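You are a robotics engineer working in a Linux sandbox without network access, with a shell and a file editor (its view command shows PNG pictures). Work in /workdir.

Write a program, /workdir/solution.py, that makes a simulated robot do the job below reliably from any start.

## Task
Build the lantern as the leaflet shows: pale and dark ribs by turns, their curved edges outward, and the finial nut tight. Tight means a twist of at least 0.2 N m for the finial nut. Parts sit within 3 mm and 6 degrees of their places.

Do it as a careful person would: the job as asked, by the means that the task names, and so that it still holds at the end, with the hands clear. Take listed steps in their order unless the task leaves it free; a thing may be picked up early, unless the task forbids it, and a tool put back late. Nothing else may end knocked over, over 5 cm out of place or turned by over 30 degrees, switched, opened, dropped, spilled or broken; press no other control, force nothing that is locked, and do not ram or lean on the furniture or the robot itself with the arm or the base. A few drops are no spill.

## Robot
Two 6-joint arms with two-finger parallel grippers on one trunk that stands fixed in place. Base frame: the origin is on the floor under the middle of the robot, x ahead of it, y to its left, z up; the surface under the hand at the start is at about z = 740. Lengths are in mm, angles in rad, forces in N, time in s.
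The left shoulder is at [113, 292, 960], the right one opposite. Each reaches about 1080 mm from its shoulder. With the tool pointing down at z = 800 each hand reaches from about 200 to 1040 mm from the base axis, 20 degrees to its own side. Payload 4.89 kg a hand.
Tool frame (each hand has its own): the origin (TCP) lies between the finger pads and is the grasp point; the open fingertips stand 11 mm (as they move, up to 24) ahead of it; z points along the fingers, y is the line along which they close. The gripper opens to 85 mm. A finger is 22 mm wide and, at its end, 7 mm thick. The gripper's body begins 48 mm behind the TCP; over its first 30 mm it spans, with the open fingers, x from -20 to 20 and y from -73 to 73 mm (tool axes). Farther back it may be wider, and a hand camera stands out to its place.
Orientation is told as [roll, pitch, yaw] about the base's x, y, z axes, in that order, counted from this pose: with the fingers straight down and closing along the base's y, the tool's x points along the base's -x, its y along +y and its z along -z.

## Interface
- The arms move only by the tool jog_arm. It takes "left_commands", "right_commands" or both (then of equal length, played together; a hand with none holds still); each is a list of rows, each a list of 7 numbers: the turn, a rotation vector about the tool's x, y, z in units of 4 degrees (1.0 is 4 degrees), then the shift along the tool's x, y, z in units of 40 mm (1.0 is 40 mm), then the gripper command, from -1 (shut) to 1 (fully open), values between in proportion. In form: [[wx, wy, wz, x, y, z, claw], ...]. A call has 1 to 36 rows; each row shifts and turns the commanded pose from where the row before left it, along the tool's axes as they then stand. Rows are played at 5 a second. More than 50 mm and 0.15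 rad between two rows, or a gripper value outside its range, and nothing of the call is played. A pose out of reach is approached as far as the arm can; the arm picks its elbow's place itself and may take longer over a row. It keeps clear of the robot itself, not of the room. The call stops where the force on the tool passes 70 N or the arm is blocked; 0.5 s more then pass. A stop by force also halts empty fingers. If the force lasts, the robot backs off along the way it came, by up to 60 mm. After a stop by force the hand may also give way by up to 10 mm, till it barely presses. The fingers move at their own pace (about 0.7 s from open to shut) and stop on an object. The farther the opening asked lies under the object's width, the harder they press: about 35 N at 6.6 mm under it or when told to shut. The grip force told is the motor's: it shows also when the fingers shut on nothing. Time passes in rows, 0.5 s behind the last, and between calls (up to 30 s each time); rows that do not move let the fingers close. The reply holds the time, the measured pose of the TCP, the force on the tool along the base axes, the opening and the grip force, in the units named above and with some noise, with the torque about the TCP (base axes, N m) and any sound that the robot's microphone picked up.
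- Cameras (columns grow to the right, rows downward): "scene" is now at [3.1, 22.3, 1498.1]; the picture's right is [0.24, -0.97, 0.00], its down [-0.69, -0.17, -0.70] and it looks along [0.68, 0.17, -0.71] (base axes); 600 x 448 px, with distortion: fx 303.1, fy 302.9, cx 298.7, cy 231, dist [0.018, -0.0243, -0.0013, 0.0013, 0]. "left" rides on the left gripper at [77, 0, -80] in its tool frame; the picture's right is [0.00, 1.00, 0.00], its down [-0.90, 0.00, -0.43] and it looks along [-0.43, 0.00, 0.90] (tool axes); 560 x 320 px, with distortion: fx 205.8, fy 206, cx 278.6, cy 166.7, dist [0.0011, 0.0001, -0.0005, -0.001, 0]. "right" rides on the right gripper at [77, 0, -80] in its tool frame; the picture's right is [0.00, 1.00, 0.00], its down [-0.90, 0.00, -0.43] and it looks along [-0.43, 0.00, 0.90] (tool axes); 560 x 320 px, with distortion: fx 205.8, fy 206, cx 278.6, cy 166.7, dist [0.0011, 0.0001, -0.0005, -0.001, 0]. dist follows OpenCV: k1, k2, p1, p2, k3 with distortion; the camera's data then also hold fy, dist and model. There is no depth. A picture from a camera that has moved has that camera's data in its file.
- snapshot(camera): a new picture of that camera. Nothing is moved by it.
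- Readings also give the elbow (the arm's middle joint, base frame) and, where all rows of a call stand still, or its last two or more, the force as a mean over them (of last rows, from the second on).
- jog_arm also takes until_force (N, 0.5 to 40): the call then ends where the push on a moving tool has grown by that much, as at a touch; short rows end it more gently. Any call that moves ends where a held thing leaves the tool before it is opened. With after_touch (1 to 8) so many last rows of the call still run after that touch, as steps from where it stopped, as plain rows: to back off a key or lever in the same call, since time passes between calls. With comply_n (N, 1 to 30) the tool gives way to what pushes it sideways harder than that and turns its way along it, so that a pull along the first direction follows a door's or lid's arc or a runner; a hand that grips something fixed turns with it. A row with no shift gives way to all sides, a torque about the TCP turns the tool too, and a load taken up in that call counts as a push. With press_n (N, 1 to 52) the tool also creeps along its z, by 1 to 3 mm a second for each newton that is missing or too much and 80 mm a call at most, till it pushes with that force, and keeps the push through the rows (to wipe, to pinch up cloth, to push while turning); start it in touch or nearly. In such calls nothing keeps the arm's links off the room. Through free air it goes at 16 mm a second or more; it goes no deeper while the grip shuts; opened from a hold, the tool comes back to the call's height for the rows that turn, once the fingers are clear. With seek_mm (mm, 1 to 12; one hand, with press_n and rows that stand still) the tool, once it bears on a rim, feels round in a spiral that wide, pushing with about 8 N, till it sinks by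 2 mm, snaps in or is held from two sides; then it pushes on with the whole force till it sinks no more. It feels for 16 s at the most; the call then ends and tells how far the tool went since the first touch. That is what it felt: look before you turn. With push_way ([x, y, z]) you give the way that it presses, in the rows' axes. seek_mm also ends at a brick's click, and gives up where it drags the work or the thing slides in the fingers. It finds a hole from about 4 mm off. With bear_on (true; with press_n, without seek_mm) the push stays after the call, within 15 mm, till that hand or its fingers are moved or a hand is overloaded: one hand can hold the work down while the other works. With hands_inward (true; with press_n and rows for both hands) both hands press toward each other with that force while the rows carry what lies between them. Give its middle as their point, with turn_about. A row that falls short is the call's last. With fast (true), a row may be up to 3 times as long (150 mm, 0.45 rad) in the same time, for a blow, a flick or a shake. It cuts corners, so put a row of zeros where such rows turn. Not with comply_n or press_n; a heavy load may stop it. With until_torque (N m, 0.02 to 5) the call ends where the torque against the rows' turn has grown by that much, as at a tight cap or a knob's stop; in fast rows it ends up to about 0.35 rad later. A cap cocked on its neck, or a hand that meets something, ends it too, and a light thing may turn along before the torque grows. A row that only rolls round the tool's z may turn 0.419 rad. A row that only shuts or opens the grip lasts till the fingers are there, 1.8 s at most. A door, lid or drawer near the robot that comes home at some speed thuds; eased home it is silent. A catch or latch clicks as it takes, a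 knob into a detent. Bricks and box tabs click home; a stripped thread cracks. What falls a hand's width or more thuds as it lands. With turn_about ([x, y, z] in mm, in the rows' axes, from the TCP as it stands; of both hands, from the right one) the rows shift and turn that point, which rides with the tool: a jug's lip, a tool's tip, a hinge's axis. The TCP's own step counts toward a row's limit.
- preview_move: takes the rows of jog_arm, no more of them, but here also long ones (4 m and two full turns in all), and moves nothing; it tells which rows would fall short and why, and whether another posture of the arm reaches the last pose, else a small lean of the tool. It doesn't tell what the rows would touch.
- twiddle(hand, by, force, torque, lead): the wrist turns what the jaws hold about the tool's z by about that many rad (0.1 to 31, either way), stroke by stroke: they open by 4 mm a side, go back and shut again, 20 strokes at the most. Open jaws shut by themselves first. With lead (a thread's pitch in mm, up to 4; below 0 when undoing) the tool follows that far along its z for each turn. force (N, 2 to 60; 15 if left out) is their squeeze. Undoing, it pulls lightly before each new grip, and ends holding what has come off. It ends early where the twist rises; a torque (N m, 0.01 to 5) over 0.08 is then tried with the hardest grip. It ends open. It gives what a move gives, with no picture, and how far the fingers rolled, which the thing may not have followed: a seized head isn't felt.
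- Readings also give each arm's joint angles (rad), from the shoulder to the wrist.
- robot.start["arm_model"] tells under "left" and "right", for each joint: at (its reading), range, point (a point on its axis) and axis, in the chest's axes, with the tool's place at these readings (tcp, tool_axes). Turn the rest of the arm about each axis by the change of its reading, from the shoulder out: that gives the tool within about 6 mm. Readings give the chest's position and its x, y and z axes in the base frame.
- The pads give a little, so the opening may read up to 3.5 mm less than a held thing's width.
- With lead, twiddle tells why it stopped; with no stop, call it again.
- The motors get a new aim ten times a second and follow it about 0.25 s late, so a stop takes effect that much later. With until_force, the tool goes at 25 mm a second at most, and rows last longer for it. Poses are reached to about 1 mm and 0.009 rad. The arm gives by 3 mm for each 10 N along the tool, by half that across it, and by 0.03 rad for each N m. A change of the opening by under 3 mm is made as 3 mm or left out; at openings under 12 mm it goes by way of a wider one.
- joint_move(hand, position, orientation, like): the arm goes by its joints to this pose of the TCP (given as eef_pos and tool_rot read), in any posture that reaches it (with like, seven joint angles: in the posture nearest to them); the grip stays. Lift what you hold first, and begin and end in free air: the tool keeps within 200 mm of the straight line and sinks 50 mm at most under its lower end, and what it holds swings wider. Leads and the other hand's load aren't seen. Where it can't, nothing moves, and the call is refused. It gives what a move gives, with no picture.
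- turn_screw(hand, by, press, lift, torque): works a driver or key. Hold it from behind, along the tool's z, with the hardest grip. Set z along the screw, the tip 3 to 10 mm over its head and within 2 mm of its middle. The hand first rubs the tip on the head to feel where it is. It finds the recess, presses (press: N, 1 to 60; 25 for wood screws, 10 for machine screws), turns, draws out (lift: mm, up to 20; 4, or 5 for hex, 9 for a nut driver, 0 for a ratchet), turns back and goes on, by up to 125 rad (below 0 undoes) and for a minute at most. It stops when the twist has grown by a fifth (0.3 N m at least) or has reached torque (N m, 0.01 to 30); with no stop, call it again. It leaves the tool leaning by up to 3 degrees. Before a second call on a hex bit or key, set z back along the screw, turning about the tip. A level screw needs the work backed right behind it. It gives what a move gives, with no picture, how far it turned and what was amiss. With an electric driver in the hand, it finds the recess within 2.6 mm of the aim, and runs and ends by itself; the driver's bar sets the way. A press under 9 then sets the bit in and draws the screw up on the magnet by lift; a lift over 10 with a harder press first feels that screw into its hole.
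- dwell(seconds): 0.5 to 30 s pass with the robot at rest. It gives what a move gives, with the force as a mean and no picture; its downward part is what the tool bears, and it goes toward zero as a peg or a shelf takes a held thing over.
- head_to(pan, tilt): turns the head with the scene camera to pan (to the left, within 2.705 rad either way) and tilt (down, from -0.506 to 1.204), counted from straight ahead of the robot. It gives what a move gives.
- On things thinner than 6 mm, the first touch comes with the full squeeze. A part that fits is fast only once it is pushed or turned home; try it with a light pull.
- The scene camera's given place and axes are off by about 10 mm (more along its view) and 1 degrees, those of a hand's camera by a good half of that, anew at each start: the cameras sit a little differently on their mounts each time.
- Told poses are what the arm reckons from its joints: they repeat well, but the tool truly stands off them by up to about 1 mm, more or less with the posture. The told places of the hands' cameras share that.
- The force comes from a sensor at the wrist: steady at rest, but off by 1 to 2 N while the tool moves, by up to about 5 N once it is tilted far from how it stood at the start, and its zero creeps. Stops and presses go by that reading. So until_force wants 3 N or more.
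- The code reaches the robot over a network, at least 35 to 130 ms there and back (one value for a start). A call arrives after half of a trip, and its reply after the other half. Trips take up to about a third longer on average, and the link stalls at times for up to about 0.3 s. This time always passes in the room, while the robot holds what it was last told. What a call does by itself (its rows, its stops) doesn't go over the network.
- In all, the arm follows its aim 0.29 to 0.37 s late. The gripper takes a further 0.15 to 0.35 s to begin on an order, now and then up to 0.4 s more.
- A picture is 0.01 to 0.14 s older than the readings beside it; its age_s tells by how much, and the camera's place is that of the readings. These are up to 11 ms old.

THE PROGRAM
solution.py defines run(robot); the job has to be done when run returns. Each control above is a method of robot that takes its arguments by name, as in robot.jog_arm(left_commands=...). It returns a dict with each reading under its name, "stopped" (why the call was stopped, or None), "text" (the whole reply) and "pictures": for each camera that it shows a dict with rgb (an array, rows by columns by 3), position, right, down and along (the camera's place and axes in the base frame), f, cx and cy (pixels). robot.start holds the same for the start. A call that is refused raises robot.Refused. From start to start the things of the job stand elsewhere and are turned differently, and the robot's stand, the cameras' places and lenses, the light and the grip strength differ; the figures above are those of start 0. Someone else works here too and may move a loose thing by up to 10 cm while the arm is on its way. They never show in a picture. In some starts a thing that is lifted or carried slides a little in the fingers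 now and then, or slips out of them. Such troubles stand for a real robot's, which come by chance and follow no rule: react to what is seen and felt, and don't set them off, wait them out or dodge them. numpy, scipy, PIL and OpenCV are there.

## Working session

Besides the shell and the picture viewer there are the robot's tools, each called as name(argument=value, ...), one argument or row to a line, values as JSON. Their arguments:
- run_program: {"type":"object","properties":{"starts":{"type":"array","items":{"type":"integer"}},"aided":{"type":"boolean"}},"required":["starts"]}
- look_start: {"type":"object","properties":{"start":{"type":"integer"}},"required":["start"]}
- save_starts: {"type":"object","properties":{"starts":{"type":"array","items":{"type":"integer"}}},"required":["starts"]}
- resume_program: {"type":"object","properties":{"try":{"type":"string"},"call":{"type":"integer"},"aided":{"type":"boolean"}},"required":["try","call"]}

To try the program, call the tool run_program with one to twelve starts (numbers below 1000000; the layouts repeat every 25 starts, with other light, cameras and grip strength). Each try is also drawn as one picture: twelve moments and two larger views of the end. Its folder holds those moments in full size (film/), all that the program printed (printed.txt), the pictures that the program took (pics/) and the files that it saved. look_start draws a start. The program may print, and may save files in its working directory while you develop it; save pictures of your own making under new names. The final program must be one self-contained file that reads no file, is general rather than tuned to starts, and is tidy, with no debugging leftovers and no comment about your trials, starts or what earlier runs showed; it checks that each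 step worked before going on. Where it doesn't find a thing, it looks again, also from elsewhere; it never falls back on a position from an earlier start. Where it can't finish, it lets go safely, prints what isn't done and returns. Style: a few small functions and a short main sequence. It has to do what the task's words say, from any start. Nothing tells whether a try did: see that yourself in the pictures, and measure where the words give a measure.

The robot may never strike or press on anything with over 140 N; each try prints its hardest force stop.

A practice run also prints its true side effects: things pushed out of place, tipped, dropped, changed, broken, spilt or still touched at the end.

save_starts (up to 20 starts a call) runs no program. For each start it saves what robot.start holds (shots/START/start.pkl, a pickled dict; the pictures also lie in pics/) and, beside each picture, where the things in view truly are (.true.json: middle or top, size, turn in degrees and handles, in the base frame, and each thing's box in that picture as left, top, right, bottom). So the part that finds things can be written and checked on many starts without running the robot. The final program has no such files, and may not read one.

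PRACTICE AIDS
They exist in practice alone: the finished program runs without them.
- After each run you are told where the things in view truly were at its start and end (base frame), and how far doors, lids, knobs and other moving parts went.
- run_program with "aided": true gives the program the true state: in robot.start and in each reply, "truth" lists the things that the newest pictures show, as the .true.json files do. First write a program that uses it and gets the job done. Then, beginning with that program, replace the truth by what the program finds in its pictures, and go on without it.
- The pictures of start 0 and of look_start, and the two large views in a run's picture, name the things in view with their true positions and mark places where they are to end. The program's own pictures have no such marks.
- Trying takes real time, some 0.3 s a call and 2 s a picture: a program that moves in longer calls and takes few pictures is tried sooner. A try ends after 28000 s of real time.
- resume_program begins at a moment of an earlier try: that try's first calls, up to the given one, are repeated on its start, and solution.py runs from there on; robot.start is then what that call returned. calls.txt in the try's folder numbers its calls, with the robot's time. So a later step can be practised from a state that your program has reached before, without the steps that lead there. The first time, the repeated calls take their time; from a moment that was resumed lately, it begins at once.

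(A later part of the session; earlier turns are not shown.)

```bash
cd /workdir && cat src/a_geom.py src/b_see.py
```

```text
"""Builds the lantern of the leaflet with the left hand.

Lengths are in mm and angles in rad. A pose is a 4x4 matrix. A part's own frame has its origin
in the middle of its underside and z along its axis; a rib's x points to its curved edge.
"""
from collections import namedtuple
from functools import lru_cache

import cv2
import numpy as np
from scipy import ndimage, sparse
from scipy.spatial.transform import Rotation

X, Y, Z = np.eye(3)
DEG = np.pi / 180

# The kit: radius and height of the round parts, and the height of their seats over the foot's top.
SIZE = {"puck": (25.5, 17), "ring": (21, 12), "shade": (29.5, 98),
        "crown": (66, 20), "roof": (29, 22), "nut": (13.5, 24)}
SEAT = {"puck": 0, "ring": 17, "shade": 0, "crown": 100, "roof": 120, "nut": 142}
FOOT_HEIGHT, BOARD_HEIGHT = 26, 10
ROD_RADIUS, ROD_TOP = 3.5, 154
BOSS_RADIUS, DISC_HEIGHT = 14, 6
SLOT_CIRCLE = 50
RACKS, RACK_SLOTS = (-255, 255), (-45, 5, 55, 105)
RIB_HEIGHT, RIB_TAB, RIB_SHOULDER, RIB_THICKNESS = 124, 15, 115, 6
RIB_HOLE, HOLE_PITCH = np.array([3.0, 0, 65]), 13
THREAD_DEPTH, THREAD_PITCH, NUT_TWIST = 7, 1.25, 0.3
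STEPS = ["puck", "ring", "shade"] + 4 * ["pale rib"] + 4 * ["dark rib"] + ["crown", "roof", "nut"]

# The left arm: its upright axis at shoulder height, its links and its wrist.
SHOULDER = np.array([60.0, 420.0, 960.0])
UPPER_ARM, FOREARM, WRIST, WRIST_OFFSET, TOOL_LENGTH = 425, 392, 100, 134, 242
TWIST_LIMIT, FOLDED = 2.9, 600
CAMERA = np.array([77.0, 0, -80])
WIDE_OPEN = 85


class Trouble(Exception):
    """A step didn't work."""


# ---------------------------------------------------------------- poses

def norm(v):
    return np.linalg.norm(v, axis=-1)


def unit(v):
    return np.asarray(v, float) / norm(v)[..., None]


def pose(shift=(0, 0, 0), turn=(0, 0, 0)):
    T = np.eye(4)
    T[:3, :3], T[:3, 3] = Rotation.from_rotvec(np.array(turn, float)).as_matrix(), shift
    return T


def frame(origin, z, x):
    """The pose with this z axis whose x axis comes nearest to x."""
    y = unit(np.cross(z, x))
    T = pose(origin)
    T[:3, :3] = np.c_[np.cross(y, unit(z)), y, unit(z)]
    return T


def inv(T):
    return np.linalg.inv(T)


def apply(T, points):
    return np.asarray(points, float) @ T[:3, :3].T + T[:3, 3]


def turn_of(T):
    return Rotation.from_matrix(T[:3, :3]).as_rotvec()


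def tilt_of(direction):
    return np.arccos(np.clip(direction[2], -1, 1))


def up(T, height):
    return pose(Z * height) @ T


def back(T, distance):
    return T @ pose(-Z * distance)


def heading(angle):
    return np.array([np.cos(angle), np.sin(angle), 0.0])


def around(count, shift=0.0):
    angles = (np.arange(count) + shift) * 2 * np.pi / count
    return np.c_[np.cos(angles), np.sin(angles), np.zeros(count)]


def hand_pose(point, yaw, lean=0.0):
    """The tool at a point, fingers down, then swung toward yaw by lean; its camera lies behind."""
    return pose(point, Z * yaw) @ pose(turn=Y * (np.pi - lean))


# ---------------------------------------------------------------- the arm's shape and reach

def wrist_axes(point, z):
    """The wrist's middle, the normal of the arm's plane and the axis of the fifth joint."""
    middle = point - TOOL_LENGTH * z
    x, y, _ = middle - SHOULDER
    side = heading(np.arctan2(y, x) + np.arcsin(min(1, WRIST_OFFSET / np.hypot(x, y))) + np.pi / 2)
    return middle, side, unit(np.cross(z, side))


def twist_of(T):
    """The angle of the last joint at this pose."""
    fifth = wrist_axes(T[:3, 3], T[:3, 2])[2]
    return np.arctan2(-fifth @ T[:3, 1], -fifth @ T[:3, 0])


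def with_twist(point, z, twist):
    return frame(point, z, -wrist_axes(point, z)[2]) @ pose(turn=-Z * twist)


def spare_reach(T):
    """How much farther the arm could stretch at this pose."""
    middle, side, fifth = wrist_axes(T[:3, 3], T[:3, 2])
    return UPPER_ARM + FOREARM - norm(middle - WRIST * fifth + WRIST_OFFSET * side - SHOULDER)


def reachable(T, margin=5):
    return margin < spare_reach(T) < FOLDED - margin and abs(twist_of(T)) < TWIST_LIMIT - margin / 100


def beads(start, end, radius, count):
    """Balls (x, y, z, radius) along a line."""
    return np.c_[np.linspace(start, end, count), np.full(count, radius)]


def block(xs, ys, zs, radius=0.0):
    grid = np.stack(np.meshgrid(xs, ys, zs), -1).reshape(-1, 3)
    return np.c_[grid, np.full(len(grid), radius)]


def arm_balls(T):
    middle, side, fifth = wrist_axes(T[:3, 3], T[:3, 2])
    knee = middle - WRIST * fifth
    end = knee + WRIST_OFFSET * side
    span = min(norm(end - SHOULDER), UPPER_ARM + FOREARM)
    along = unit(end - SHOULDER)
    part = (span ** 2 + UPPER_ARM ** 2 - FOREARM ** 2) / (2 * span)
    elbow = SHOULDER + part * along + np.sqrt(max(0, UPPER_ARM ** 2 - part ** 2)) * np.cross(along, side)
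    return np.vstack([beads(middle, knee - 22 * fifth, 43, 7), beads(knee, end + 22 * side, 43, 8),
                      beads(end, elbow, 43, 14)])


def fingertip(gap):
    """How far the fingertips stand ahead of the TCP at this opening."""
    return np.sqrt(57.15 ** 2 - (gap / 2 - 5.4) ** 2) - 32.7


def finger_balls(gap):
    tip, y = fingertip(gap), gap / 2
    one = np.vstack([block([-10, -3, 3, 10], [y + 1, y + 6], tip - np.array([1, 7, 14, 22]), 1),
                     block([-4, 4], [y + 6], tip - np.array([12, 20, 28, 36]), 7),
                     block([-8, 0, 8], [y + 6, y + 15, y + 24], [tip - 47], 8),
                     beads([0, y + 24, tip - 50], [0, 62, -72 - gap / 4], 8, 7)])
    return np.vstack([one, one * [1, -1, 1, 1]])


BODY_BALLS = np.vstack([block([-10, 0, 10], [-24, -12, 0, 12, 24], [-58], 10),
                        block([-8, 8], [-32, -16, 0, 16, 32], [-74, -90], 12),
                        beads([0, 0, -125], [0, 0, -260], 40, 10),
                        block([-50, -40], [-11, 0, 11], [-91, -104, -118], 8),
                        beads([38, 0, -122], [72, 0, -110], 9, 4), beads([84, -5, -100], [84, 5, -100], 20, 2)])


def part_balls(kind):
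    """A carried part as balls in its own frame."""
    if "rib" in kind:
        return block([-10, 4, 17], [0], np.linspace(4, RIB_HEIGHT - 4, 14), 4)
    radius, height = SIZE[kind]
    rim, top = (radius - 3) * around(int(radius)), DISC_HEIGHT if kind == "crown" else height
    return np.vstack([np.c_[rim + Z * z, np.full(len(rim), 3)] for z in np.linspace(3, top - 3, 2 + top // 15)])


def moved(T, balls):
    return np.c_[apply(T, balls[:, :3]), balls[:, 3]]


def hand_balls(poses, gap, load=()):
    """The hand, what it carries and the arm at each of these poses."""
    balls = np.vstack([BODY_BALLS, finger_balls(gap), *load])
    return np.vstack([part for T in poses for part in (moved(T, balls), arm_balls(T))])


def between(A, B, step=40, angle=0.12):
    """Tool poses from A (left out) to B, such that the last joint keeps within its range."""
    a, b = twist_of(A), twist_of(B)
    swing = norm(A[:3, 2] - B[:3, 2])
    turn = max(norm(turn_of(inv(A) @ B)), abs(b - a)) + swing / 4
    count = int(max(norm(B[:3, 3] - A[:3, 3]) / step, turn / angle)) + 1
    return [with_twist(A[:3, 3] * (1 - s) + B[:3, 3] * s, unit(A[:3, 2] * (1 - s) + B[:3, 2] * s), a + (b - a) * s)
            for s in np.arange(1, count + 1) / count]


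# ---------------------------------------------------------------- things to keep clear of

def box(T, low, high):
    """A solid: the way into its own frame, its half sizes, and whether it is round."""
    return inv(T @ pose(np.add(low, high) / 2)), np.subtract(high, low) / 2, False


def drum(T, radius, low, high):
    return box(T, (-radius, -radius, low), (radius, radius, high))[:2] + (True,)


def corners_of(solid, margin):
    to_solid, half, is_round = solid
    rim = around(16) if is_round else around(4, 0.5) * np.sqrt(2)
    return apply(inv(to_solid), np.vstack([rim + Z, rim - Z]) * (half + margin))


def solids_of(kind, T):
    if "rib" in kind:
        return [box(T, (-14, -3, RIB_TAB), (21, 3, RIB_SHOULDER)), box(T, (-8, -3, 0), (8, 3, RIB_HEIGHT))]
    radius, height = SIZE[kind]
    if kind in ("crown", "roof"):
        return [drum(T, radius, 0, DISC_HEIGHT + (kind == "roof") * 5), drum(T, BOSS_RADIUS, 0, height)]
    return [drum(T, radius, 0, height)]


def finger_solids(T, gap):
    tip, y = fingertip(gap), gap / 2
    return [box(T @ pose(turn=Z * turn), low, high) for turn in (0, np.pi)
            for low, high in (((-11, y, tip - 38), (11, y + 8, tip)), ((-13, y + 1, -75), (13, y + 32, tip - 37)))]


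def hand_solids(T, gap):
    return finger_solids(T, gap) + [box(T, (-20, -62, -100), (20, 62, -48)), drum(T, 42, -290, -85),
                                    box(T, (-58, -25, -130), (104, 25, -80))]


def distances(balls, solid):
    to_solid, half, is_round = solid
    x, y, z = np.abs(apply(to_solid, balls[:, :3])).T
    out = np.array([np.hypot(x, y) - half[0], z - half[2]] if is_round else [x - half[0], y - half[1], z - half[2]])
    return np.sqrt(np.square(np.maximum(out, 0)).sum(0)) + np.minimum(out.max(0), 0) - balls[:, 3]


def clearance(balls, solids):
    """The least distance between these balls and these solids."""
    return min(distances(balls, solid).min() for solid in solids)


# ---------------------------------------------------------------- what the parts look like

# Colours as red, green and blue over those of the wooden work surface.
WOOD, PALE, BROWN, BURNT = (1, 1, 1), (1.05, 1.08, 1.05), (.56, .46, .43), (.4, .35, .33)
GREY, WHITE, CREAM, DUSK = (.37, .42, .53), (1.16, 1.32, 1.65), (1.25, 1.37, 1.55), (.5, .52, .5)
GREEN, BRASS, PINK, BLACK = (.33, .53, .66), (.95, .85, .42), (.97, .88, .88), (.12, .11, .1)
GILT, YELLOW, ORANGE, BIRCH = (.85, .85, .72), (1.12, 1.24, 1.25), (1.25, 1.05, .4), (1.3, 1.36, 1.33)
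SIDE_LIGHT = np.array([.6, .55, .47])
CHANNELS = np.array([[1 / 3, 1 / 3, 1 / 3], [-2, 2, 0], [0, -2, 2]])
SMOOTH, RIDGE, GROOVE = (1, 1), (1, 2), (2, 2)

# The range of each part's brightness, and of its green and blue tints at unit brightness.
TINTS = {"puck": ((.1, .05, .15), (.75, .36, .75)), "ring": ((.6, .08, 0), (2, .3, .6)),
         "shade": ((.15, .025, -.3), (2, .22, .2)), "roof": ((.15, .45, .05), (1, 1.2, .6)),
         "crown": ((.5, -.14, -.2), (2, .09, .06)), "foot": ((.5, -.14, -.3), (2, .2, .1)),
         "nut": ((.3, -.4, -1.5), (2, .12, -.55)), "wood": ((.35, -.2, -.35), (2, .1, .12)),
         "pale rib": ((.3, -.16, -.35), (2, .17, .12)), "dark rib": ((.1, -.8, -.5), (.7, -.16, .25))}


def edges(points, along, normals, colours, seen_with):
    """Rows of a model: a point, the edge's way, the faces to its left and right, and how many must face the eye."""
    columns = [points, along, *normals, *colours, seen_with]
    return np.hstack([np.broadcast_to(c, (len(points), np.shape(c)[-1])) for c in columns])


def turned(*profile):
    """The edges of a turned part, from (radius, height, colour from here on), going up its outside."""
    corners = np.array([p[:2] for p in profile], float)
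    ways = unit(np.diff(corners, axis=0))
    rows = []
    for i, (across, rise) in enumerate(ways):
        (r, z), colour = corners[i], profile[i][2]
        if i:
            out, (across0, rise0) = around(int(8 + r)), ways[i - 1]
            bend = across0 * rise - rise0 * across
            rule = GROOVE if bend < 0 else SMOOTH if 0 < bend < 0.45 else RIDGE
            rows.append(edges(out * r + Z * z, np.cross(Z, out), (out * rise - Z * across, out * rise0 - Z * across0),
                              (colour, profile[i - 1][2]), rule))
        count = int(np.ceil(norm(corners[i + 1] - corners[i]) / 6)) if rise else 0
        for share in (np.arange(count) + 0.5) / max(count, 1):
            r, z = corners[i] * (1 - share) + corners[i + 1] * share
            rows.append(edges(around(40) * r + Z * z, around(40) * across + Z * rise,
                              [around(40, side) * rise - Z * across for side in (-0.5, 0.5)], (colour, colour), SMOOTH))
    return np.vstack(rows)


def outline(corners, face, inside, outside, wall=False):
    """The edges of a polygon that runs anticlockwise on a face; with wall, the face ends there."""
    rows = []
    for a, b in zip(corners, np.roll(corners, -1, 0)):
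        count, way = int(np.ceil(norm(b - a) / 7)), unit(b - a)
        points = a + np.outer(np.arange(count) + 0.5, b - a) / count
        rows.append(edges(points, way, (face, np.cross(way, face) if wall else face), (inside, outside), RIDGE))
    return np.vstack(rows)


def slots(height, face):
    slot = np.array([[-1, -1, 0], [1, -1, 0], [1, 1, 0], [-1, 1, 0]]) * [8.6, 3.4 * face[2], 0] + [SLOT_CIRCLE, 0, height]
    return np.vstack([outline(apply(pose(turn=Z * k * np.pi / 4), slot), face, BLACK, PALE) for k in range(8)])


def rib_model(colour):
    belly = [(21 - 10 * s * s, 65 + 50 * s) for s in np.linspace(-1, 1, 15)]
    shape = [(-8, 0), (8, 0), (8, RIB_TAB), *belly, (8, RIB_SHOULDER), (8, RIB_HEIGHT), (-8, RIB_HEIGHT),
             (-8, RIB_SHOULDER), (-14, RIB_SHOULDER), (-14, RIB_TAB), (-8, RIB_TAB)]
    holes = [around(4)[:, :2] * r * 1.4 + (RIB_HOLE + Z * k * HOLE_PITCH)[::2] for k, r in zip(range(-2, 3), (2, 3, 4, 3, 2))]
    rows = []
    for side in (-1, 1):
        on_face = lambda flat: np.insert(np.array(flat, float)[::-side], 1, 3 * side, axis=1)
        rows.append(outline(on_face(shape), Y * side, colour, BURNT, wall=True))
        rows += [outline(on_face(hole), Y * side, BLACK, colour) for hole in holes]
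    return np.vstack(rows)


MODELS = {
    "foot": np.vstack([turned((0, -20, BURNT), (66, -20, BURNT), (66, 0, PALE), (ROD_RADIUS, 0, BRASS),
                              (ROD_RADIUS, ROD_TOP, BRASS), (0, ROD_TOP)), slots(0, Z)]),
    "puck": turned((0, 0, BLACK), (4, 0, GREY), (25.5, 0, GREY), (25.5, 17, GREY), (11, 17, GILT), (8, 17, GREY),
                   (4, 17, BLACK), (0, 17)),
    "ring": turned((0, 0, BURNT), (4, 0, WHITE), (21, 0, WHITE), (21, 12, WHITE), (16.7, 12, YELLOW), (12.5, 12, WHITE),
                   (4, 12, BURNT), (0, 12)),
    "shade": turned((0, 0, DUSK), (26.5, 0, CREAM), (29.5, 0, CREAM), (29.5, 98, CREAM), (26.5, 98, DUSK), (0, 98)),
    "crown": np.vstack([turned((0, 0, PALE), (66, 0, BURNT), (66, DISC_HEIGHT, PALE), (BOSS_RADIUS, DISC_HEIGHT, PINK),
                               (BOSS_RADIUS, 20, PINK), (4, 20, BLACK), (0, 20)), slots(DISC_HEIGHT, Z), slots(0, -Z)]),
    "roof": turned((0, 0, BLACK), (4, 0, GREEN), (29, 0, GREEN), (29, 7, GREEN), (9, 22, GREEN), (4, 22, BLACK), (0, 22)),
    "nut": turned((0, 5.5, ORANGE), (13, 5.5, ORANGE), (13, 16.5, BRASS), (10.8, 20.6, BRASS), (6.8, 23.3, BRASS),
                  (2.7, 24.7, BRASS), (0, 25)),
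    "pale rib": rib_model(BIRCH), "dark rib": rib_model(BROWN)}


@lru_cache(None)
def features(kind):
    """The pieces of a model that all have to show. A rib has holes, two long edges and two ends."""
    model = MODELS[kind]
    if "rib" not in kind:
        return [model]
    across, along = np.abs(model[:, :3] - RIB_HOLE).T[::2]
    piece = np.select([along > 49.9, across < 7, model[:, 0] < 0], [0, 1, 2], 3)
    return [model[piece == k] for k in range(4)]


# ---------------------------------------------------------------- pictures

class View:
    """A picture of the hand's camera, its colours counted against the wood in it."""

    def __init__(self, picture, tool, gap, mount):
        self.told = pose(picture["position"])
        self.told[:3, :3] = np.transpose([picture["right"], picture["down"], picture["along"]])
        self.mount, self.lens = mount, picture
        rgb = picture["rgb"].astype(np.float32)
        red, green, blue = rgb.transpose(2, 0, 1)
        wood = rgb[(green > 0.72 * red) & (blue < 0.88 * green) & (blue > 0.45 * red) & (red > np.median(red))]
        self.colour = (rgb / np.median(wood if len(wood) else rgb[0], axis=0) @ CHANNELS.T).astype(np.float32)
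        self.fingers, self.blurs = finger_solids(tool, gap), {}
        self.ignore()

    @property
    def eye(self):
        return self.told @ self.mount

    def project(self, points):
        q, lens = apply(inv(self.eye), points), self.lens
        x, y = (np.clip(q[..., i] / np.maximum(q[..., 2], 1), -2, 2) for i in (0, 1))
        k1, k2, p1, p2 = lens["dist"][:4]
        r2 = x * x + y * y
        grow = 1 + r2 * (k1 + k2 * r2) + 2 * p1 * y + 2 * p2 * x
        return np.stack([(x * grow + p2 * r2) * lens["f"] + lens["cx"], (y * grow + p1 * r2) * lens["fy"] + lens["cy"]], -1)

    def ignore(self, solids=()):
        """From now on, leaves out the pixels that show the fingers or these solids."""
        self.free = np.ones(self.colour.shape[:2], np.uint8)
        for solid in [*self.fingers, *solids]:
            corners = np.rint(self.project(corners_of(solid, 1.2))).astype(np.int32)
            cv2.fillConvexPoly(self.free, cv2.convexHull(corners), 0)

    def shows(self, pixels):
        return lookup(self.free, pixels) > 0

    def coloured(self, kind):
        """The pixels that have the colour of this kind of part."""
        colour = self.blurred(1)
        return cv2.inRange(np.dstack([colour[..., 0], colour[..., 1:] / np.maximum(colour[..., :1], 0.25)]), *TINTS[kind])

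    def blurred(self, step):
        if step not in self.blurs:
            self.blurs[step] = cv2.GaussianBlur(self.colour, (0, 0), 0.5 * step + 0.2)
        return self.blurs[step]


def lookup(image, pixels):
    """The image's values at any array of pixel places; zero outside it."""
    flat = pixels.reshape(-1, 2).astype(np.float32)
    padded = np.resize(flat, (len(flat) // 1024 + 1, 1024, 2))
    values = cv2.remap(image, padded, None, cv2.INTER_LINEAR).reshape(-1, *image.shape[2:])
    return values[:len(flat)].reshape(pixels.shape[:-1] + image.shape[2:])


# ---------------------------------------------------------------- fitting a model's edges to pictures

def match(view, model, poses, step, reach=4):
    """Seeks each visible edge point of the model at each pose along its normal, in steps of so many pixels.

    Gives for each: the pose's number, the point and the normal in the part's frame, how far off the edge
    was found (mm), a weight for that, how well the edge shows in place (0 to 1) and how well it should.
    """
    R, origin = poses[:, :3, :3], poses[:, :3, 3]
    eye = np.einsum("hji,hj->hi", R, view.eye[:3, 3] - origin)
    left, right = (eye @ n.T > (n * model[:, :3]).sum(1) for n in (model[:, 6:9], model[:, 9:12]))
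    count = left.astype(np.int8) + right
    k, i = np.nonzero((count >= model[:, 18]) & (count <= model[:, 19]))
    world = lambda local: np.einsum("nij,nj->ni", R[k], local) + origin[k]
    pixel = view.project(world(model[i, :3]))
    shown = view.shows(pixel)
    k, i, pixel = k[shown], i[shown], pixel[shown]
    row = model[i]
    point, ray = row[:, :3], row[:, :3] - eye[k]
    across = np.cross(row[:, 3:6], unit(ray))
    normal = unit(across + 1e-9)
    way = view.project(world(point + normal)) - pixel
    lit = lambda n, colour: colour * (SIDE_LIGHT + (1 - SIDE_LIGHT) * (R[k, 2] * n).sum(1, keepdims=True))
    contrast = (np.where(left[k, i, None], lit(row[:, 6:9], row[:, 12:15]), WOOD)
                - np.where(right[k, i, None], lit(row[:, 9:12], row[:, 15:18]), WOOD)) @ CHANNELS.T
    contrast[:, 0] -= np.clip(contrast[:, 0], -0.15, 0.15)
    size = norm(contrast) + 0.05
    places = np.arange(-reach - 1, reach + 2) * step
    colours = lookup(view.blurred(step), pixel[:, None] + unit(way + 1e-9)[:, None] * places[:, None])
    profile = np.einsum("nsc,nc->ns", colours, contrast / size[:, None] ** 2)
    rise = profile[:, 2:] - profile[:, :-2]
    strength = np.clip(rise / (0.2 * min(step, 2)), 0, 1)
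    best = np.argmax(np.sqrt(np.clip(rise, 0, 1)) / (1 + (np.arange(-reach, reach + 1) / (1.5 * reach)) ** 2), 1)
    n, middle = np.arange(len(k)), np.clip(best, 1, 2 * reach - 1)
    a, b, c = (rise[n, middle + d] for d in (-1, 0, 1))
    off = middle - reach + np.clip((c - a) / np.maximum(2 * (2 * b - a - c), 1e-6), -1, 1)
    due = norm(across) * np.minimum(size / 0.5, 1)
    weight = due * strength[n, best] / (1 + (off / 2) ** 2) * (norm(way) / step) ** 2
    return k, point, normal, off * step / (norm(way) + 1e-6), weight, strength[:, reach] / (1 + (off / 2) ** 2), due


def sums(k, count, values):
    return sparse.csr_matrix((np.ones(len(k)), (k, np.arange(len(k)))), (count, len(k))) @ values


def fit(kind, views, starts, steps=(2, 2, 1, 1, 1), slack=(30, 30, 30, 0.5, 0.5, 0.5), thin=1, axes=np.eye(3)):
    """Draws each start pose onto the edges in the views; slack is how far it may well shift and turn on the axes."""
    poses, centre = np.array(starts, float).reshape(-1, 4, 4), middle_of(kind)
    scaled = np.kron(np.eye(2), axes) / slack
    stiff, gone = scaled @ scaled.T, np.zeros((len(poses), 6))
    for step in steps:
        k, point, normal, off, weight = map(np.concatenate, list(zip(*(match(v, MODELS[kind][::thin], poses, step)
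                                                                       for v in views)))[:5])
        rows = np.c_[normal, np.cross(point - centre, normal), off]
        total = sums(k, len(poses), ((weight[:, None] * rows[:, :6])[:, :, None] * rows[:, None]).reshape(-1, 42))
        total = total.reshape(-1, 6, 7)
        change = np.linalg.solve(total[..., :6] + stiff, (total[..., 6] - gone @ stiff)[..., None])[..., 0]
        move = np.tile(np.eye(4), (len(poses), 1, 1))
        move[:, :3, :3] = Rotation.from_rotvec(change[:, 3:]).as_matrix()
        move[:, :3, 3] = centre + change[:, :3] - move[:, :3, :3] @ centre
        poses, gone = poses @ move, gone + change
    return poses


def inner_points(kind):
    if "rib" in kind:
        return block([-7, 10], [0], [30, 52, 78, 100])[:, :3]
    if kind == "shade":
        return np.outer([15, 30, 50, 68, 83], Z)
    radius, height = {"puck": (18, 8), "ring": (15, 6), "roof": (20, 7), "nut": (5, 14)}.get(kind, (30, 2))
    return around(6) * radius + Z * height


def tinted(kind, views, points):
    """The share of each group of points at which the views show the part's colour."""
    total = count = 0
    for view in views:
        pixels = view.project(points)
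        total = total + (lookup(view.coloured(kind) * view.free, pixels) > 0).sum(-1)
        count = count + view.shows(pixels).sum(-1)
    return (total + 0.7) / (count + 1)


def edge_share(model, views, poses, step=1, thin=1):
    """The share of the model's edges that the views show at each pose; rather low if few of them are in sight."""
    k, *_, shown, due = map(np.concatenate, zip(*(match(view, model[::thin], poses, step, 2) for view in views)))
    doubt = (8 + 2 * len(views)) / thin
    return (sums(k, len(poses), shown * due) + 0.2 * doubt) / (sums(k, len(poses), due) + doubt)


def likeness(kind, views, poses, step=1, thin=1):
    """How well the views show the part at each pose, by its edges and its colour."""
    poses = np.reshape(poses, (-1, 4, 4))
    shares = [edge_share(piece, views, poses, step, thin) for piece in features(kind)]
    inside = np.einsum("hij,pj->hpi", poses[:, :3, :3], inner_points(kind)) + poses[:, None, :3, 3]
    return np.prod(shares, 0) ** (1 / len(shares)) * np.minimum(0.3 + tinted(kind, views, inside), 1)


def middle_of(kind):
    return Z * (0 if kind == "foot" else RIB_HEIGHT / 2 if "rib" in kind else SIZE[kind][1] / 2)


def calibrate(views, foot):
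    """Fits the foot's pose and the camera's true place on its mount, which all views share."""
    mount = views[0].mount
    stiff = np.diag(1 / np.square([50, 50, 50, 1e-4, 1e-4, 1, 10, 10, 10, 0.02, 0.02, 0.02]))
    for step in (3, 3, 2, 2, 2, 1, 1, 1, 1):
        A, b = stiff.copy(), np.zeros(12)
        for view in views:
            _, point, normal, off, weight, *_ = match(view, MODELS["foot"], foot[None], step)
            to_eye = inv(view.eye) @ foot
            seen, facing = apply(to_eye, point), normal @ to_eye[:3, :3].T
            rows = np.c_[normal, np.cross(point, normal), -facing, -np.cross(seen, facing)]
            A, b = A + rows.T * weight @ rows, b + rows.T * weight @ off
        change = np.linalg.solve(A, b)
        foot = foot @ pose(change[:3], Z * change[5])
        mount[:] = mount @ pose(change[6:9], change[9:])
        for view in views:
            view.ignore()
    return foot


# ---------------------------------------------------------------- searching for a part

def busy(views, points):
    """How much of an edge the views show near each point."""
    total = count = 0
    for view in views:
        slope = np.sqrt(np.square(np.gradient(view.blurred(1), axis=(0, 1))).sum((0, 3)))
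        pixels = view.project(points)
        near = cv2.GaussianBlur(np.clip(slope / 0.04 - 0.7, 0, 1) * view.free, (0, 0), 3)
        total, count = total + np.sqrt(lookup(near, pixels)), count + view.shows(pixels)
    return total / (count + 0.5)


def lies(kind, tips):
    """The part's poses over a spot of a level surface, tipped by these angles, in all directions."""
    spins = {"foot": (0, 15, 30), "crown": (0, 15, 30)}.get(kind, (0, 90, 180, 270) if "rib" in kind else (0,))
    poses = []
    for tip in tips:
        count = max(1, round(np.sin(tip * DEG) * (16 if "rib" in kind or kind == "shade" else 8)))
        for turn in np.arange(count) * 2 * np.pi / count:
            for spin in spins:
                T = pose(turn=Z * turn) @ pose(turn=X * tip * DEG) @ pose(turn=Z * spin * DEG) @ pose(-middle_of(kind))
                poses.append(pose(-Z * apply(T, MODELS[kind][:, :3])[:, 2].min()) @ T)
    return np.array(poses)


def flipped(kind, T):
    return T @ pose(2 * middle_of(kind), X * np.pi)


def doubles(kind, T):
    """T and the poses in which the part would look much the same."""
    if "rib" in kind:
        return [T] + [T @ pose(RIB_HOLE, axis * np.pi) @ pose(-RIB_HOLE) for axis in (X, Y, Z)]
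    return [T] if kind in ("shade", "nut") else [T, flipped(kind, T)]


def flat_ribs(view, spots):
    """Poses of a rib that lies near these spots, wherever the view shows a row of five dark dots."""
    (yy, xy), (_, xx) = map(np.gradient, np.gradient(view.blurred(3)[..., 0]))
    dots = cv2.dilate(np.maximum(xx + yy - np.hypot(xx - yy, 2 * xy), 0) ** 0.1 * view.free, np.ones((3, 3)))
    places = (spots[:, None] + block(*2 * [np.arange(-9, 10, 3)], [0, BOARD_HEIGHT])[:, :3]).reshape(-1, 3)
    places, ways = places[np.argsort(-lookup(dots, view.project(places)))[:1500]], around(90)[:45]
    rows = lookup(dots, view.project(places[:, None, None] + ways[:, None] * np.c_[-2:3] * HOLE_PITCH)).prod(2)
    best = zip(*np.unravel_index(np.argsort(-rows, axis=None)[:12], rows.shape))
    return [T for at, way in best
            for T in doubles("rib", frame(places[at] - 3 * Z, ways[way], np.cross(Z, ways[way])) @ pose(-RIB_HOLE))]


def search(kind, views, spots, tips, tries, hints=()):
    """The likeliest poses of a part that rests near these spots or hinted poses, best first, and their likeness."""
    turns = lies(kind, tips)
    sharp = MODELS[kind][MODELS[kind][:, 19] == 2, :3]
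    marks = np.array([apply(T, sharp[np.linspace(0, len(sharp) - 1, 13).astype(int)]) for T in turns])
    inside = np.array([apply(T, inner_points(kind)) for T in turns])
    promise = busy(views, spots[:, None, None] + marks).mean(2) * (0.1 + tinted(kind, views, spots[:, None, None] + inside))
    at, way = np.unravel_index(np.argsort(-promise, axis=None)[:tries], promise.shape)
    poses = turns[way]
    poses[:, :3, 3] += spots[at]
    thin = 7 if len(MODELS[kind]) > 500 else 3
    poses = np.concatenate([fit(kind, views, batch, (3, 3, 2), (20, 20, 20, 0.1, 0.1, 0.1), thin)
                            for batch in np.array_split(poses, len(poses) // 500 + 1)])
    poses = [*fit(kind, views, [*poses[np.argsort(-likeness(kind, views, poses, 2, thin))[:40]], *hints]), *hints]
    score = likeness(kind, views, poses)
    return np.array(poses)[np.argsort(-score)], np.sort(score)[::-1]


def levelled(kind, T):
    """The nearest pose in which the part would rest on a level surface."""
    axis = T[:3, np.argmax(np.abs(T[2, :3]))] if "rib" in kind else T[:3, 2]
    if tilt_of(np.abs(axis)) > 45 * DEG:
        axis = unit(Z - axis * axis[2])
    middle = apply(T, middle_of(kind))
    return pose(middle, np.cross(axis * np.sign(axis[2]), Z)) @ pose(-middle) @ T


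def refine(kind, views, T):
    """The pose near T that the views show best, and its likeness; a level pose is favoured."""
    free = fit(kind, views, T)[0]
    level = levelled(kind, free)
    level = fit(kind, views, level, (1, 1, 1), (9, 9, 9, 1e-5, 1e-5, 0.05), axes=level[:3, :3].T)[0]
    free_score, level_score = likeness(kind, views, [free, level])
    return (level, level_score) if level_score > free_score - (0.08 if kind == "nut" else 0.025) else (free, free_score)
```

```bash
cd /workdir && cat src/c_bench.py src/d_hand.py
```

```text
# ---------------------------------------------------------------- what is where

class Part:
    """A part, where it was last seen or put, and whether that place is sure."""

    def __init__(self, kind, T, sure=False):
        self.kind, self.pose, self.sure = kind, T, sure
        self.tight, self.mounted = kind != "nut", False

    @property
    def middle(self):
        return apply(self.pose, middle_of(self.kind))


class Bench:
    """The kit's board (x along it, y away from the robot, z = 0 on its top) and all that is on and around it."""

    GRID = np.moveaxis(np.mgrid[-500:521:10, -100:471:10, -BOARD_HEIGHT:271:10], 0, -1)

    def __init__(self, board):
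        self.board, self.foot, self.parts, self.right_hand = board, up(board, FOOT_HEIGHT), [], []
        self.flats = [box(board, (-900, -900, -200), (900, 900, -BOARD_HEIGHT)),
                      box(board, (-340, -105, -BOARD_HEIGHT), (340, 175, 0))]
        self.fittings = [box(board, (u - 13, -65, 0), (u + 13, 125, 16)) for u in RACKS]
        self.fittings += [box(board @ pose(turn=Z * a * DEG), (66, -10, 0), (74, 10, 16)) for a in (45, 135, 225, 315)]
        self.to_clutter = np.full(self.GRID.shape[:3], 999.0)

    def surfaces(self):
        return self.flats + [drum(self.foot, 66, -FOOT_HEIGHT, 0)]

    def things(self, but=None):
        parts = [solid for part in self.parts if part is not but for solid in solids_of(part.kind, part.pose)]
        return [drum(self.foot, ROD_RADIUS, 0, ROD_TOP)] + self.fittings + parts + self.right_hand

    def room(self, balls, things):
        """How far these balls are from these things and from the clutter."""
        cells = (apply(inv(self.board), balls[:, :3]) - self.GRID[0, 0, 0]) / 10
        clutter = ndimage.map_coordinates(self.to_clutter, cells.T, order=0, cval=999) - balls[:, 3]
        return min(clearance(balls, things), clutter.min())

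    def carve(self, views):
        """Maps the clutter on the table: columns in which no view sees through to bare wood."""
        wood = seen = False
        for view in views:
            view.ignore(self.things())
            patches = ndimage.label(ndimage.binary_erosion(view.coloured("wood")))[0]
            bare = (patches > 0) * (np.bincount(patches.ravel())[patches] > 3000) * view.free
            pixels = view.project(apply(self.board, self.GRID))
            wood, seen = wood | (lookup(bare, pixels) > 0), seen | view.shows(pixels[:, :, :1])
        ground = np.c_[apply(self.board, self.GRID[:, :, 0].reshape(-1, 3)), np.full(seen.size, 20)]
        known = np.min([distances(ground, solid) for solid in self.flats[1:] + self.things()], 0) < 0
        filled = np.logical_and.accumulate(~wood & seen & ~known.reshape(seen.shape), 2)
        if filled.any():
            self.to_clutter = ndimage.distance_transform_edt(~filled, 10) - 10

    def hide_others(self, part, views):
        """Has the views ignore what stands between them and the part."""
        for view in views:
            way = unit((view.eye[:3, 3] - part.middle) * [1, 1, 0.3])
            view.ignore([solid for solid in self.things(part) if (inv(solid[0])[:3, 3] - part.middle) @ way > 0])

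    def spots(self, spread=1):
        """Points on the table, the board and the lantern."""
        points = apply(self.board, block(np.arange(-400 * spread, 401 * spread, 20), np.arange(-140, 341, 20), [-4])[:, :3])
        crowned = any(part.mounted for part in self.parts if part.kind == "crown")
        on_lantern = norm((points - self.foot[:3, 3])[:, :2]) < 66
        points[on_lantern, 2] = self.foot[2, 3] + crowned * (SEAT["crown"] + DISC_HEIGHT)
        return points

    def is_flat(self, point, radius):
        """Whether the table or the board, and nothing else, lies under a circle round this point."""
        rim = np.c_[(point + radius * around(12)) * [1, 1, 0] + Z * (self.board[2, 3] - 1), np.zeros(12)]
        on_board = distances(rim, self.flats[1]) < 0
        return on_board.all() == on_board.any() and point[2] < self.board[2, 3] + 5

    def free_spots(self, part):
        """Places on the board where the part could be set down, the roomiest first."""
        radius = 66 if "rib" in part.kind else SIZE[part.kind][0]
        points = apply(self.board, block(np.arange(-200, 201, 25), np.arange(-90 + radius, 161 - radius, 25), [0])[:, :3])
        balls = np.c_[points + Z * 15, np.full(len(points), radius)]
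        room = np.min([distances(balls, solid) for solid in self.surfaces()[2:] + self.things(part)], 0)
        order = np.argsort(norm(points - SHOULDER) / 10 - np.minimum(room, 50))
        return points[order[room[order] > 10]]

    def seats(self, part):
        """The poses that the part may take in the lantern."""
        turns = [self.foot @ pose(turn=Z * k * np.pi / 4) for k in range(8)]
        if "rib" in part.kind:
            return self.vacant(part, [T @ pose([SLOT_CIRCLE, 0, -RIB_TAB]) for T in turns[part.kind == "pale rib"::2]])
        seats = [up(T, SEAT[part.kind]) for T in turns]
        return seats + [flipped(part.kind, T) for T in seats if part.kind == "shade"]

    def open_slots(self, rib):
        in_foot = [self.foot @ pose(turn=Z * k * np.pi / 4) @ pose([SLOT_CIRCLE, 0, -RIB_TAB]) for k in range(8)]
        return self.vacant(rib, in_foot + rack_places(self.board))

    def vacant(self, rib, slots):
        others = [other.middle for other in self.parts if other is not rib and "rib" in other.kind]
        return [T for T in slots if norm(others - apply(T, middle_of("rib"))).min() > 15]

    def support(self, part, T):
        """The gap between the part at this pose and what it could rest on; below zero if it would be inside."""
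        if "rib" in part.kind and any(norm((T - slot)[:3, 3]) < 8 for slot in self.open_slots(part)):
            return 0
        return clearance(moved(T, part_balls(part.kind)), self.things(part)[1:] + self.surfaces())

    def seated(self, part):
        return part.tight and any(same_place(part.kind, part.pose, T, 3) for T in self.seats(part))

    def depth(self, kind, T):
        """How far a part at this pose is down in its slot or on the rod."""
        off_axis, height = norm((T - self.foot)[:2, 3]), apply(T, middle_of(kind))[2] - middle_of(kind)[2] - self.foot[2, 3]
        if "rib" in kind:
            return RIB_TAB * (off_axis < 66)
        return ROD_TOP - height if off_axis < SIZE[kind][0] else 0


def rack_places(board):
    return [board @ pose([u, n, 1], Z * np.pi * (u < 0)) for u in RACKS for n in RACK_SLOTS]


def same_place(kind, A, B, within):
    """Whether two poses of a part differ by less than so many mm, and twice as many degrees."""
    D = inv(A) @ B
    turn = norm(turn_of(D)) if "rib" in kind else tilt_of(D[:3, 2])
    return norm(apply(D, middle_of(kind)) - middle_of(kind)) < within and turn < 2 * within * DEG


# ---------------------------------------------------------------- planning grips

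Grip = namedtuple("Grip", "pose width cost")  # The pose is the tool's in the part's frame.
APPROACH, LIFT, HOVER, SLIDE, RELEASE, DRAG = 60, 45, 26, 20, 14, 70
LEANS, MOST_LEAN = np.arange(-50, 51, 5) * DEG, 56 * DEG
FINGERTIP_HEIGHTS = {"puck": (2, 6), "ring": (2, 5), "shade": (70,), "crown": (8, 11), "roof": (1.5, 3), "nut": (2, 6)}


def grips_at(floor, width, cost, leans=LEANS, corner=9):
    """Grips that close along the y of the frame floor, with the pads' lowest corner in its xy plane."""
    for lean in leans:
        x = corner * np.clip(lean / 0.45, -1, 1)
        tips = hand_pose(Z * (11 - abs(x)) * abs(np.sin(lean)), 0, lean)
        yield Grip(floor @ tips @ pose([-x, 0, -fingertip(width)]), width, cost)


def rib_grips():
    floors = [(frame([x, 0, z], Z * way, X), RIB_THICKNESS, cost)
              for x, z, way, cost in ((0, 97, 1, 0), (9, 98, 1, 2), (11, 103, 1, 5), (0, 27, -1, 4))]
    for side in (1, -1):
        floors += [(frame([3.5 + side * inset, 0, z], X * side, Z), RIB_THICKNESS, cost)
                   for z in (25, 62, 85, 105) for inset, cost in ((-2, 8), (7, 14))]
        for z in (30, 50, 65, 82, 97):
            belly = 21 - 10 * ((z - 65) / 50) ** 2
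            floors.append((frame([(belly - 14) / 2, -1.5 * side, z], Y * side, Z), belly + 14, 8 + abs(z - 70) / 5))
    for floor, width, cost in floors:
        for turn in (0, np.pi):
            yield from grips_at(floor @ pose(turn=Z * turn), width, cost, corner=9 * (width > RIB_THICKNESS))


def round_grips(kind):
    width = 2 * (BOSS_RADIUS if kind == "crown" else SIZE[kind][0])
    heights = FINGERTIP_HEIGHTS[kind]
    for turn in np.arange(24) * 15 * DEG:
        spin = pose(turn=Z * turn)
        for cost, height in enumerate(heights):
            yield from grips_at(up(spin, height), width, 5 * cost, corner=4 if kind == "nut" else 9)
        if kind != "crown":
            yield from grips_at(flipped(kind, spin) @ pose(Z * heights[0]), width, 0, LEANS if kind == "shade" else LEANS[2::4])
            for along in (Z, -Z):
                yield from grips_at(spin @ frame(middle_of(kind) - 8 * X, X, along), width, 5, [0])


@lru_cache(None)
def grips_of(kind):
    return list(rib_grips() if "rib" in kind else round_grips(kind))


def holds_of(kind):
    """Grips for the right hand, which is level while it holds the part upright."""
    if "rib" in kind:
        return [Grip(frame([3.5 - side * 11, 0, 22], X * side, -Z), RIB_THICKNESS, 0) for side in (1, -1)]
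    radius, height = SIZE[kind]
    if kind == "shade":
        return [Grip(frame(Z * (49 - end * 35) - way * 8, way, -Z * end), 2 * radius, 0) for way in around(8) for end in (1, -1)]
    return [Grip(frame(middle_of(kind) - way * 17, way, np.cross(way, Z * side)), height, 0)
            for way in around(24) for side in (1, -1) if kind != "crown"]


def release_gap(grip):
    return min(grip.width + RELEASE, WIDE_OPEN)


def strain(T):
    """What speaks against a tool pose: leaning, and a last joint near its limit."""
    return tilt_of(-T[:3, 2]) / (4 * DEG) + twist_of(T) ** 2


def in_reach(T, rise):
    return tilt_of(-T[:3, 2]) < MOST_LEAN and all(map(reachable, (T, back(T, APPROACH), up(T, rise))))


def room_for(bench, things, T, width, opening, rise):
    """The room that the hand has at T, coming open along its fingers and leaving shut upward, or the other way round."""
    balls = np.vstack([hand_balls([back(T, d) for d in (0, 15, 35, APPROACH)], opening),
                       hand_balls([up(T, h) for h in np.linspace(0, rise, 2 + int(rise / 35))], width)])
    return bench.room(balls, things) if clearance(balls, bench.surfaces()) > -0.3 else -1


def rise_for(bench, kind, T):
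    return max(LIFT, bench.depth(kind, T) + HOVER)


def picks(bench, part, at, grips):
    """Those of the grips that can take the part from this pose, with the opening to come with, the best first."""
    found, things, rise = [], bench.things(part), rise_for(bench, part.kind, at)
    for cost, _, grip in sorted((grip.cost + strain(at @ grip.pose), i, grip) for i, grip in enumerate(grips)):
        while found and found[0][0] <= cost:
            yield found.pop(0)[1:]
        T = at @ grip.pose
        for spare, extra in ((20, 0), (9, 10)) if in_reach(T, rise) else ():
            opening = min(grip.width + spare, WIDE_OPEN)
            room = room_for(bench, things, T, grip.width, opening, rise)
            if room > 1.5 and clearance(hand_balls([T], opening), solids_of(part.kind, at)) > -0.5:
                found.append((cost + extra + max(0, 14 - room), grip, opening))
                found.sort(key=lambda entry: entry[0])
                break
    yield from (entry[1:] for entry in found)


def best_place(bench, part, grip, targets):
    """Of these places for the part, one where the hand can put it with this grip, or None."""
    things = bench.things(part)
    effort = lambda target: strain(target @ grip.pose) + norm(target[:2, 3] - part.pose[:2, 3]) / 20
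    for target in sorted(targets, key=effort):
        T, rise = target @ grip.pose, bench.depth(part.kind, target) + HOVER
        if in_reach(T, rise) and room_for(bench, things, T, grip.width, release_gap(grip), rise) > 2.5:
            return target
    return None


def plan_carry(bench, part, at, grips, targets):
    """The best grip and opening that get the part from this pose to one of the targets, and that target."""
    rod, ends = bench.things()[:1], targets[:1] + targets[-1:]
    suits = lambda T: tilt_of(-T[:3, 2]) < MOST_LEAN and clearance(moved(T, BODY_BALLS), rod) > 5.5
    for grip, opening in picks(bench, part, at, [grip for grip in grips if any(suits(T @ grip.pose) for T in ends)]):
        target = best_place(bench, part, grip, targets)
        if target is not None:
            return grip, opening, target
    return None


def plan_seating(bench, part, at, grips):
    if part.kind == "nut":  # It has to be turned about its axis, and only a flat surface vouches for that.
        square = tilt_of(at[:3, 2]) < DEG and bench.is_flat(at[:3, 3], 16)
        grips = [grip for grip in grips if square and tilt_of(-grip.pose[:3, 2]) < DEG]
    return plan_carry(bench, part, at, grips, bench.seats(part))


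def plan_regrip(bench, part, grips):
    """A plan that stands the part on the board, at a spot from which it can be seated."""
    for spot in bench.free_spots(part)[:8] if "rib" not in part.kind else ():
        if plan_seating(bench, part, pose(spot), grips_of(part.kind)):
            shift = pose(spot - bench.foot[:3, 3] - Z * SEAT[part.kind])
            return plan_carry(bench, part, part.pose, grips, [shift @ T for T in bench.seats(part)])
    return None


def vise_poses(bench):
    """The right hand level over the board, at each roll that its wrist allows."""
    point = apply(bench.board, [140, 30, 260])
    level = frame(point, (point - SHOULDER * [1, -1, 1]) * [1, 1, 0], -Z)
    return [level @ pose(turn=Z * roll * DEG) for roll in range(-135, 136, 15)]


def plan_handover(bench, part, grips):
    """A grip and opening for the left hand, and the grip and pose in which the right hand takes the part over."""
    meetings = [(hold, R, R @ inv(hold.pose)) for hold in holds_of(part.kind) for R in vise_poses(bench)]
    for grip, opening in picks(bench, part, part.pose, grips):
        for hold, R, place in sorted(meetings, key=lambda meeting: strain(meeting[2] @ grip.pose))[:12]:
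            T = place @ grip.pose
            other = hand_solids(R, release_gap(hold)) + hand_solids(back(R, 40), release_gap(hold))
            if in_reach(T, 0) and clearance(hand_balls([T, back(T, 30)], release_gap(grip)), other) > 2:
                return grip, opening, hold, R
    return None


def pressing_poses(part, way):
    """Poses in which the shut fingers stand on top of the part, the handiest for drawing it this way first."""
    leans = [(0, 0)] + [(yaw, lean) for yaw in range(0, 360, 30) for lean in (20, 35, 50)]
    poses = [hand_pose(point, yaw * DEG, lean * DEG) @ pose(-Z * fingertip(0), Z * spin * DEG)
             for point in apply(part.pose, inner_points(part.kind)) for yaw, lean in leans for spin in (0, 90, 180, 270)]
    for T in sorted(poses, key=lambda T: strain(T) + norm(apply(T, Z * fingertip(0)) - part.middle - 25 * way) / 5):
        rise = next((h for h in range(0, 40, 2) if clearance(moved(up(T, h), finger_balls(0)), solids_of(part.kind, part.pose)) > 0), None)
        if rise is not None:
            yield up(T, rise)


def plan_drag(bench, part):
    """Where to press on a part that can't be gripped, and the shift that draws it into the open."""
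    things, balls = bench.things(part), moved(part.pose, part_balls(part.kind))
    room = lambda shift: bench.room(moved(pose(shift), balls), things)
    inland = lambda shift: apply(inv(bench.board), part.middle + shift)[1] + 60
    ways = [way for way in around(16) if inland(DRAG * way) > min(0, inland(0 * way))
            and min(room(way * length) for length in (10, 25, 45, DRAG)) > min(0, room(0 * way)) - 3]
    for way in sorted(ways, key=lambda way: -room(DRAG * way) - room(DRAG * way + Z * 70))[:5]:
        for T in pressing_poses(part, way):
            stages = [pose(way * length) @ T for length in (0, DRAG / 2, DRAG)]
            if all(in_reach(S, LIFT) and room_for(bench, things, S, 0, 0, LIFT) > 2.5 for S in stages):
                return T, DRAG * way
    return None


# ---------------------------------------------------------------- planning paths and views

def lifted(T, height):
    """The pose raised to this height, and drawn in as far as the arm needs."""
    T = up(T, max(0, height - T[2, 3]))
    while spare_reach(T) < 10:
        T = pose(5 * unit((SHOULDER - T[:3, 3]) * [1, 1, 0])) @ T
    return T


def detours(bench, A, B):
    """Ways from A to B: straight, round the lantern, then ever higher."""
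    yield [B]
    low = max(A[2, 3], B[2, 3])
    for height in low + np.array([0, 25, 50, 85, 125, 175, 230]):
        a, b = lifted(A, height), lifted(B, height)
        yield [a, b, B]
        steps = between(a, b)
        middle = steps[len(steps) // 2]
        corners = [np.r_[bench.foot[:2, 3] + radius * way[:2], height] for radius in (125, 170) for way in around(12)]
        length = lambda corner: norm(corner - a[:3, 3]) + norm(corner - b[:3, 3])
        for corner in sorted(corners, key=length)[:8] if height < low + 30 else ():
            yield [a, pose(corner - middle[:3, 3]) @ middle, b, B]


def clear_path(bench, A, B, gap, part=None, load=()):
    """The first of the detours that keeps the hand and its load well clear of everything."""
    things = bench.things(part) + bench.surfaces()
    room = lambda T: bench.room(hand_balls([T], gap, load), things)
    near_a, near_b = room(A) - 2, room(B) - 2
    for margin in (14, 6, 2):
        need = lambda T: min(margin, near_a + 0.1 * norm((T - A)[:3, 3]), near_b + 0.1 * norm((T - B)[:3, 3]))
        for path in detours(bench, A, B):
            poses = [T for ends in zip([A] + path, path) for T in between(*ends, 12, 0.08)]
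            if all(reachable(T, 2) and room(T) > need(T) for first in range(5) for T in poses[first::5]):
                return path
    raise Trouble("there is no clear way for the hand")


def viewpoint(target, yaw, slant, distance):
    """The tool pose from which the camera has the target in the part of its picture that the fingers leave free."""
    camera = target - distance * hand_pose(target, yaw, slant)[:3, 2]
    return hand_pose(camera, yaw, slant - 12 * DEG) @ pose(-CAMERA)


def close_viewpoint(bench, part, now, taken):
    """A free pose with a clear sight of the part, from another side than the views already taken."""
    options, things = [], bench.things(part)[1:]
    for yaw in np.arange(12) * 30 * DEG:
        for slant, distance in ((25, 250), (40, 260), (50, 300), (62, 260), (12, 300), (30, 330)):
            T = viewpoint(part.middle, yaw, slant * DEG, distance)
            way = unit(apply(T, CAMERA) - part.middle)
            if reachable(T):
                alike = max([way @ unit(view.eye[:3, 3] - part.middle) - 0.75 for view in taken] + [0])
                hidden = max(0, -clearance(beads(part.middle + way * 20, part.middle + way * 200, 15, 12), things))
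                facing = abs(way @ part.pose[:3, 1]) * ("rib" in part.kind)
                options.append((abs(twist_of(T) - twist_of(now)) + 25 * alike + distance / 50 + hidden / 3 - 4 * facing, T))
    for _, T in sorted(options, key=lambda option: option[0]):
        if bench.room(hand_balls([T], WIDE_OPEN), bench.things() + bench.surfaces()) > 25:
            return T
    raise Trouble("there is no place to look at it from")


# ---------------------------------------------------------------- the hands

class Hand:
    """One arm, with the part that it holds and its grip on it. The right arm mirrors the left."""

    def __init__(self, robot, side):
        self.robot, self.side = robot, side
        self.mirror = np.diag([1.0, 1 if side == "left" else -1, 1, 1])
        self.mount = np.eye(4)
        self.part = self.grip = None
        self.read(robot.start)
        self.aim, self.opening = self.tool, WIDE_OPEN

    def read(self, reply):
        reading = lambda name: reply[f"{self.side}_{name}"]
        turn = Rotation.from_euler("xyz", reading("tool_rot")).as_rotvec()
        self.tool = pose(reading("eef_pos"), turn) @ pose(turn=Y * np.pi)
        self.gap, self.squeeze, self.stop = reading("finger_gap"), reading("finger_force"), reply.get("stopped") or ""

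    def call(self, control, **arguments):
        try:
            self.read(getattr(self.robot, control)(**arguments))
        except self.robot.Refused as refusal:
            self.aim = self.tool
            raise Trouble(f"{control} was refused: {refusal}")
        if self.stop or control == "twiddle":
            self.aim = self.tool
        if self.part:
            self.part.pose = self.tool @ inv(self.grip.pose)
            if "left the tool" in self.stop or self.gap < self.grip.width - 3.5:
                self.part = None
                raise Trouble("it slipped out of the fingers")

    def mirrored(self, T):
        return self.mirror @ T @ self.mirror

    def play(self, poses, **options):
        """Runs through poses that lie close together. Tells whether nothing stopped it."""
        for first in range(0, len(poses), 36):
            rows = []
            for T in poses[first:first + 36]:
                step, self.aim = inv(self.aim) @ T, T
                rows.append(np.r_[turn_of(step) / (4 * DEG), step[:3, 3] / 40, 2 * self.opening / WIDE_OPEN - 1].tolist())
            self.call("jog_arm", **{f"{self.side}_commands": rows}, **options)
            if self.stop:
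                return False
        return True

    def line(self, A, B, step):
        return [self.mirrored(T) for T in between(self.mirrored(A), self.mirrored(B), step)]

    def go(self, *path, step=40):
        """Moves through free air, resting a moment at each corner."""
        goal = path[-1]
        miss = lambda: max(norm((self.tool - goal)[:3, 3]), 100 * norm(turn_of(inv(goal) @ self.tool)))
        free = self.play([T for A, B in zip((self.aim,) + path, path) for T in self.line(A, B, step) + [B]])
        if free and miss() > 2.3:
            free = self.play([goal] * 3)
        if free and 2.3 < miss() < 20:
            self.aim = self.tool
            free = self.feel(goal, 15)
        if not free or miss() > 5:
            self.aim = self.tool
            raise Trouble(f"the {self.side} hand was held up")

    def feel(self, T, force, step=4):
        """Moves slowly toward T until it touches something. Tells whether it got there freely."""
        return self.play(self.line(self.aim, T, step), until_force=force)

    def settle(self, T, point):
        """Corrects the aim until this point of the tool's frame is, seen from above, where T puts it."""
        for _ in range(4):
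            error = (apply(T, point) - apply(self.tool, point)) * [1, 1, 0]
            if not 0.6 < norm(error) < 3:
                break
            self.play([pose(0.8 * error) @ self.aim])

    def seek(self):
        """Feels round for a hole under the held part and pushes it in."""
        self.play([self.aim] * 3, press_n=8, seek_mm=4, push_way=(-self.tool[2, :3]).tolist())
        self.aim = self.tool

    def wipe(self, T):
        """Moves to T while pressing down lightly."""
        self.play(self.line(self.aim, T, 5), press_n=4, push_way=(-self.tool[2, :3]).tolist())
        self.aim = self.tool

    def open(self, gap):
        self.part, self.opening = None, gap
        self.play([self.aim])

    def shut_on(self, part, grip):
        """Grips the part. The pads centre it between them; the rest of the hand's error stays in the grip."""
        error = inv(part.pose @ grip.pose) @ self.tool
        self.grip, self.opening, part.sure = grip, 0, False
        self.play([self.aim])
        for _ in range(3):
            if self.squeeze < 10:
                self.play([self.aim] * 2)
        if abs(self.gap - grip.width) > 3.5:
            raise Trouble("the fingers didn't shut on it")
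        self.part = part
        self.grip = Grip(grip.pose @ pose(error[:3, 3] * [1, 0, 1], turn_of(error) * Y), self.gap, 0)

    def let_go(self):
        """Opens the fingers and draws the hand back along them."""
        self.open(self.opening or min(self.gap + RELEASE, WIDE_OPEN))
        self.feel(back(self.aim, APPROACH), 15, 15)

    def look(self):
        return View(self.robot.snapshot(camera=self.side)["pictures"][self.side], self.tool, self.gap, self.mount)


def travel(hand, bench, T):
    """Takes the left hand to T, clear of everything even if its load slides down a little."""
    load = []
    if hand.part:
        balls = moved(inv(hand.grip.pose), part_balls(hand.part.kind))
        load = [balls, moved(pose(-SLIDE * T[2, :3]), balls)]
    hand.go(*clear_path(bench, hand.aim, T, hand.gap, hand.part, load))
```

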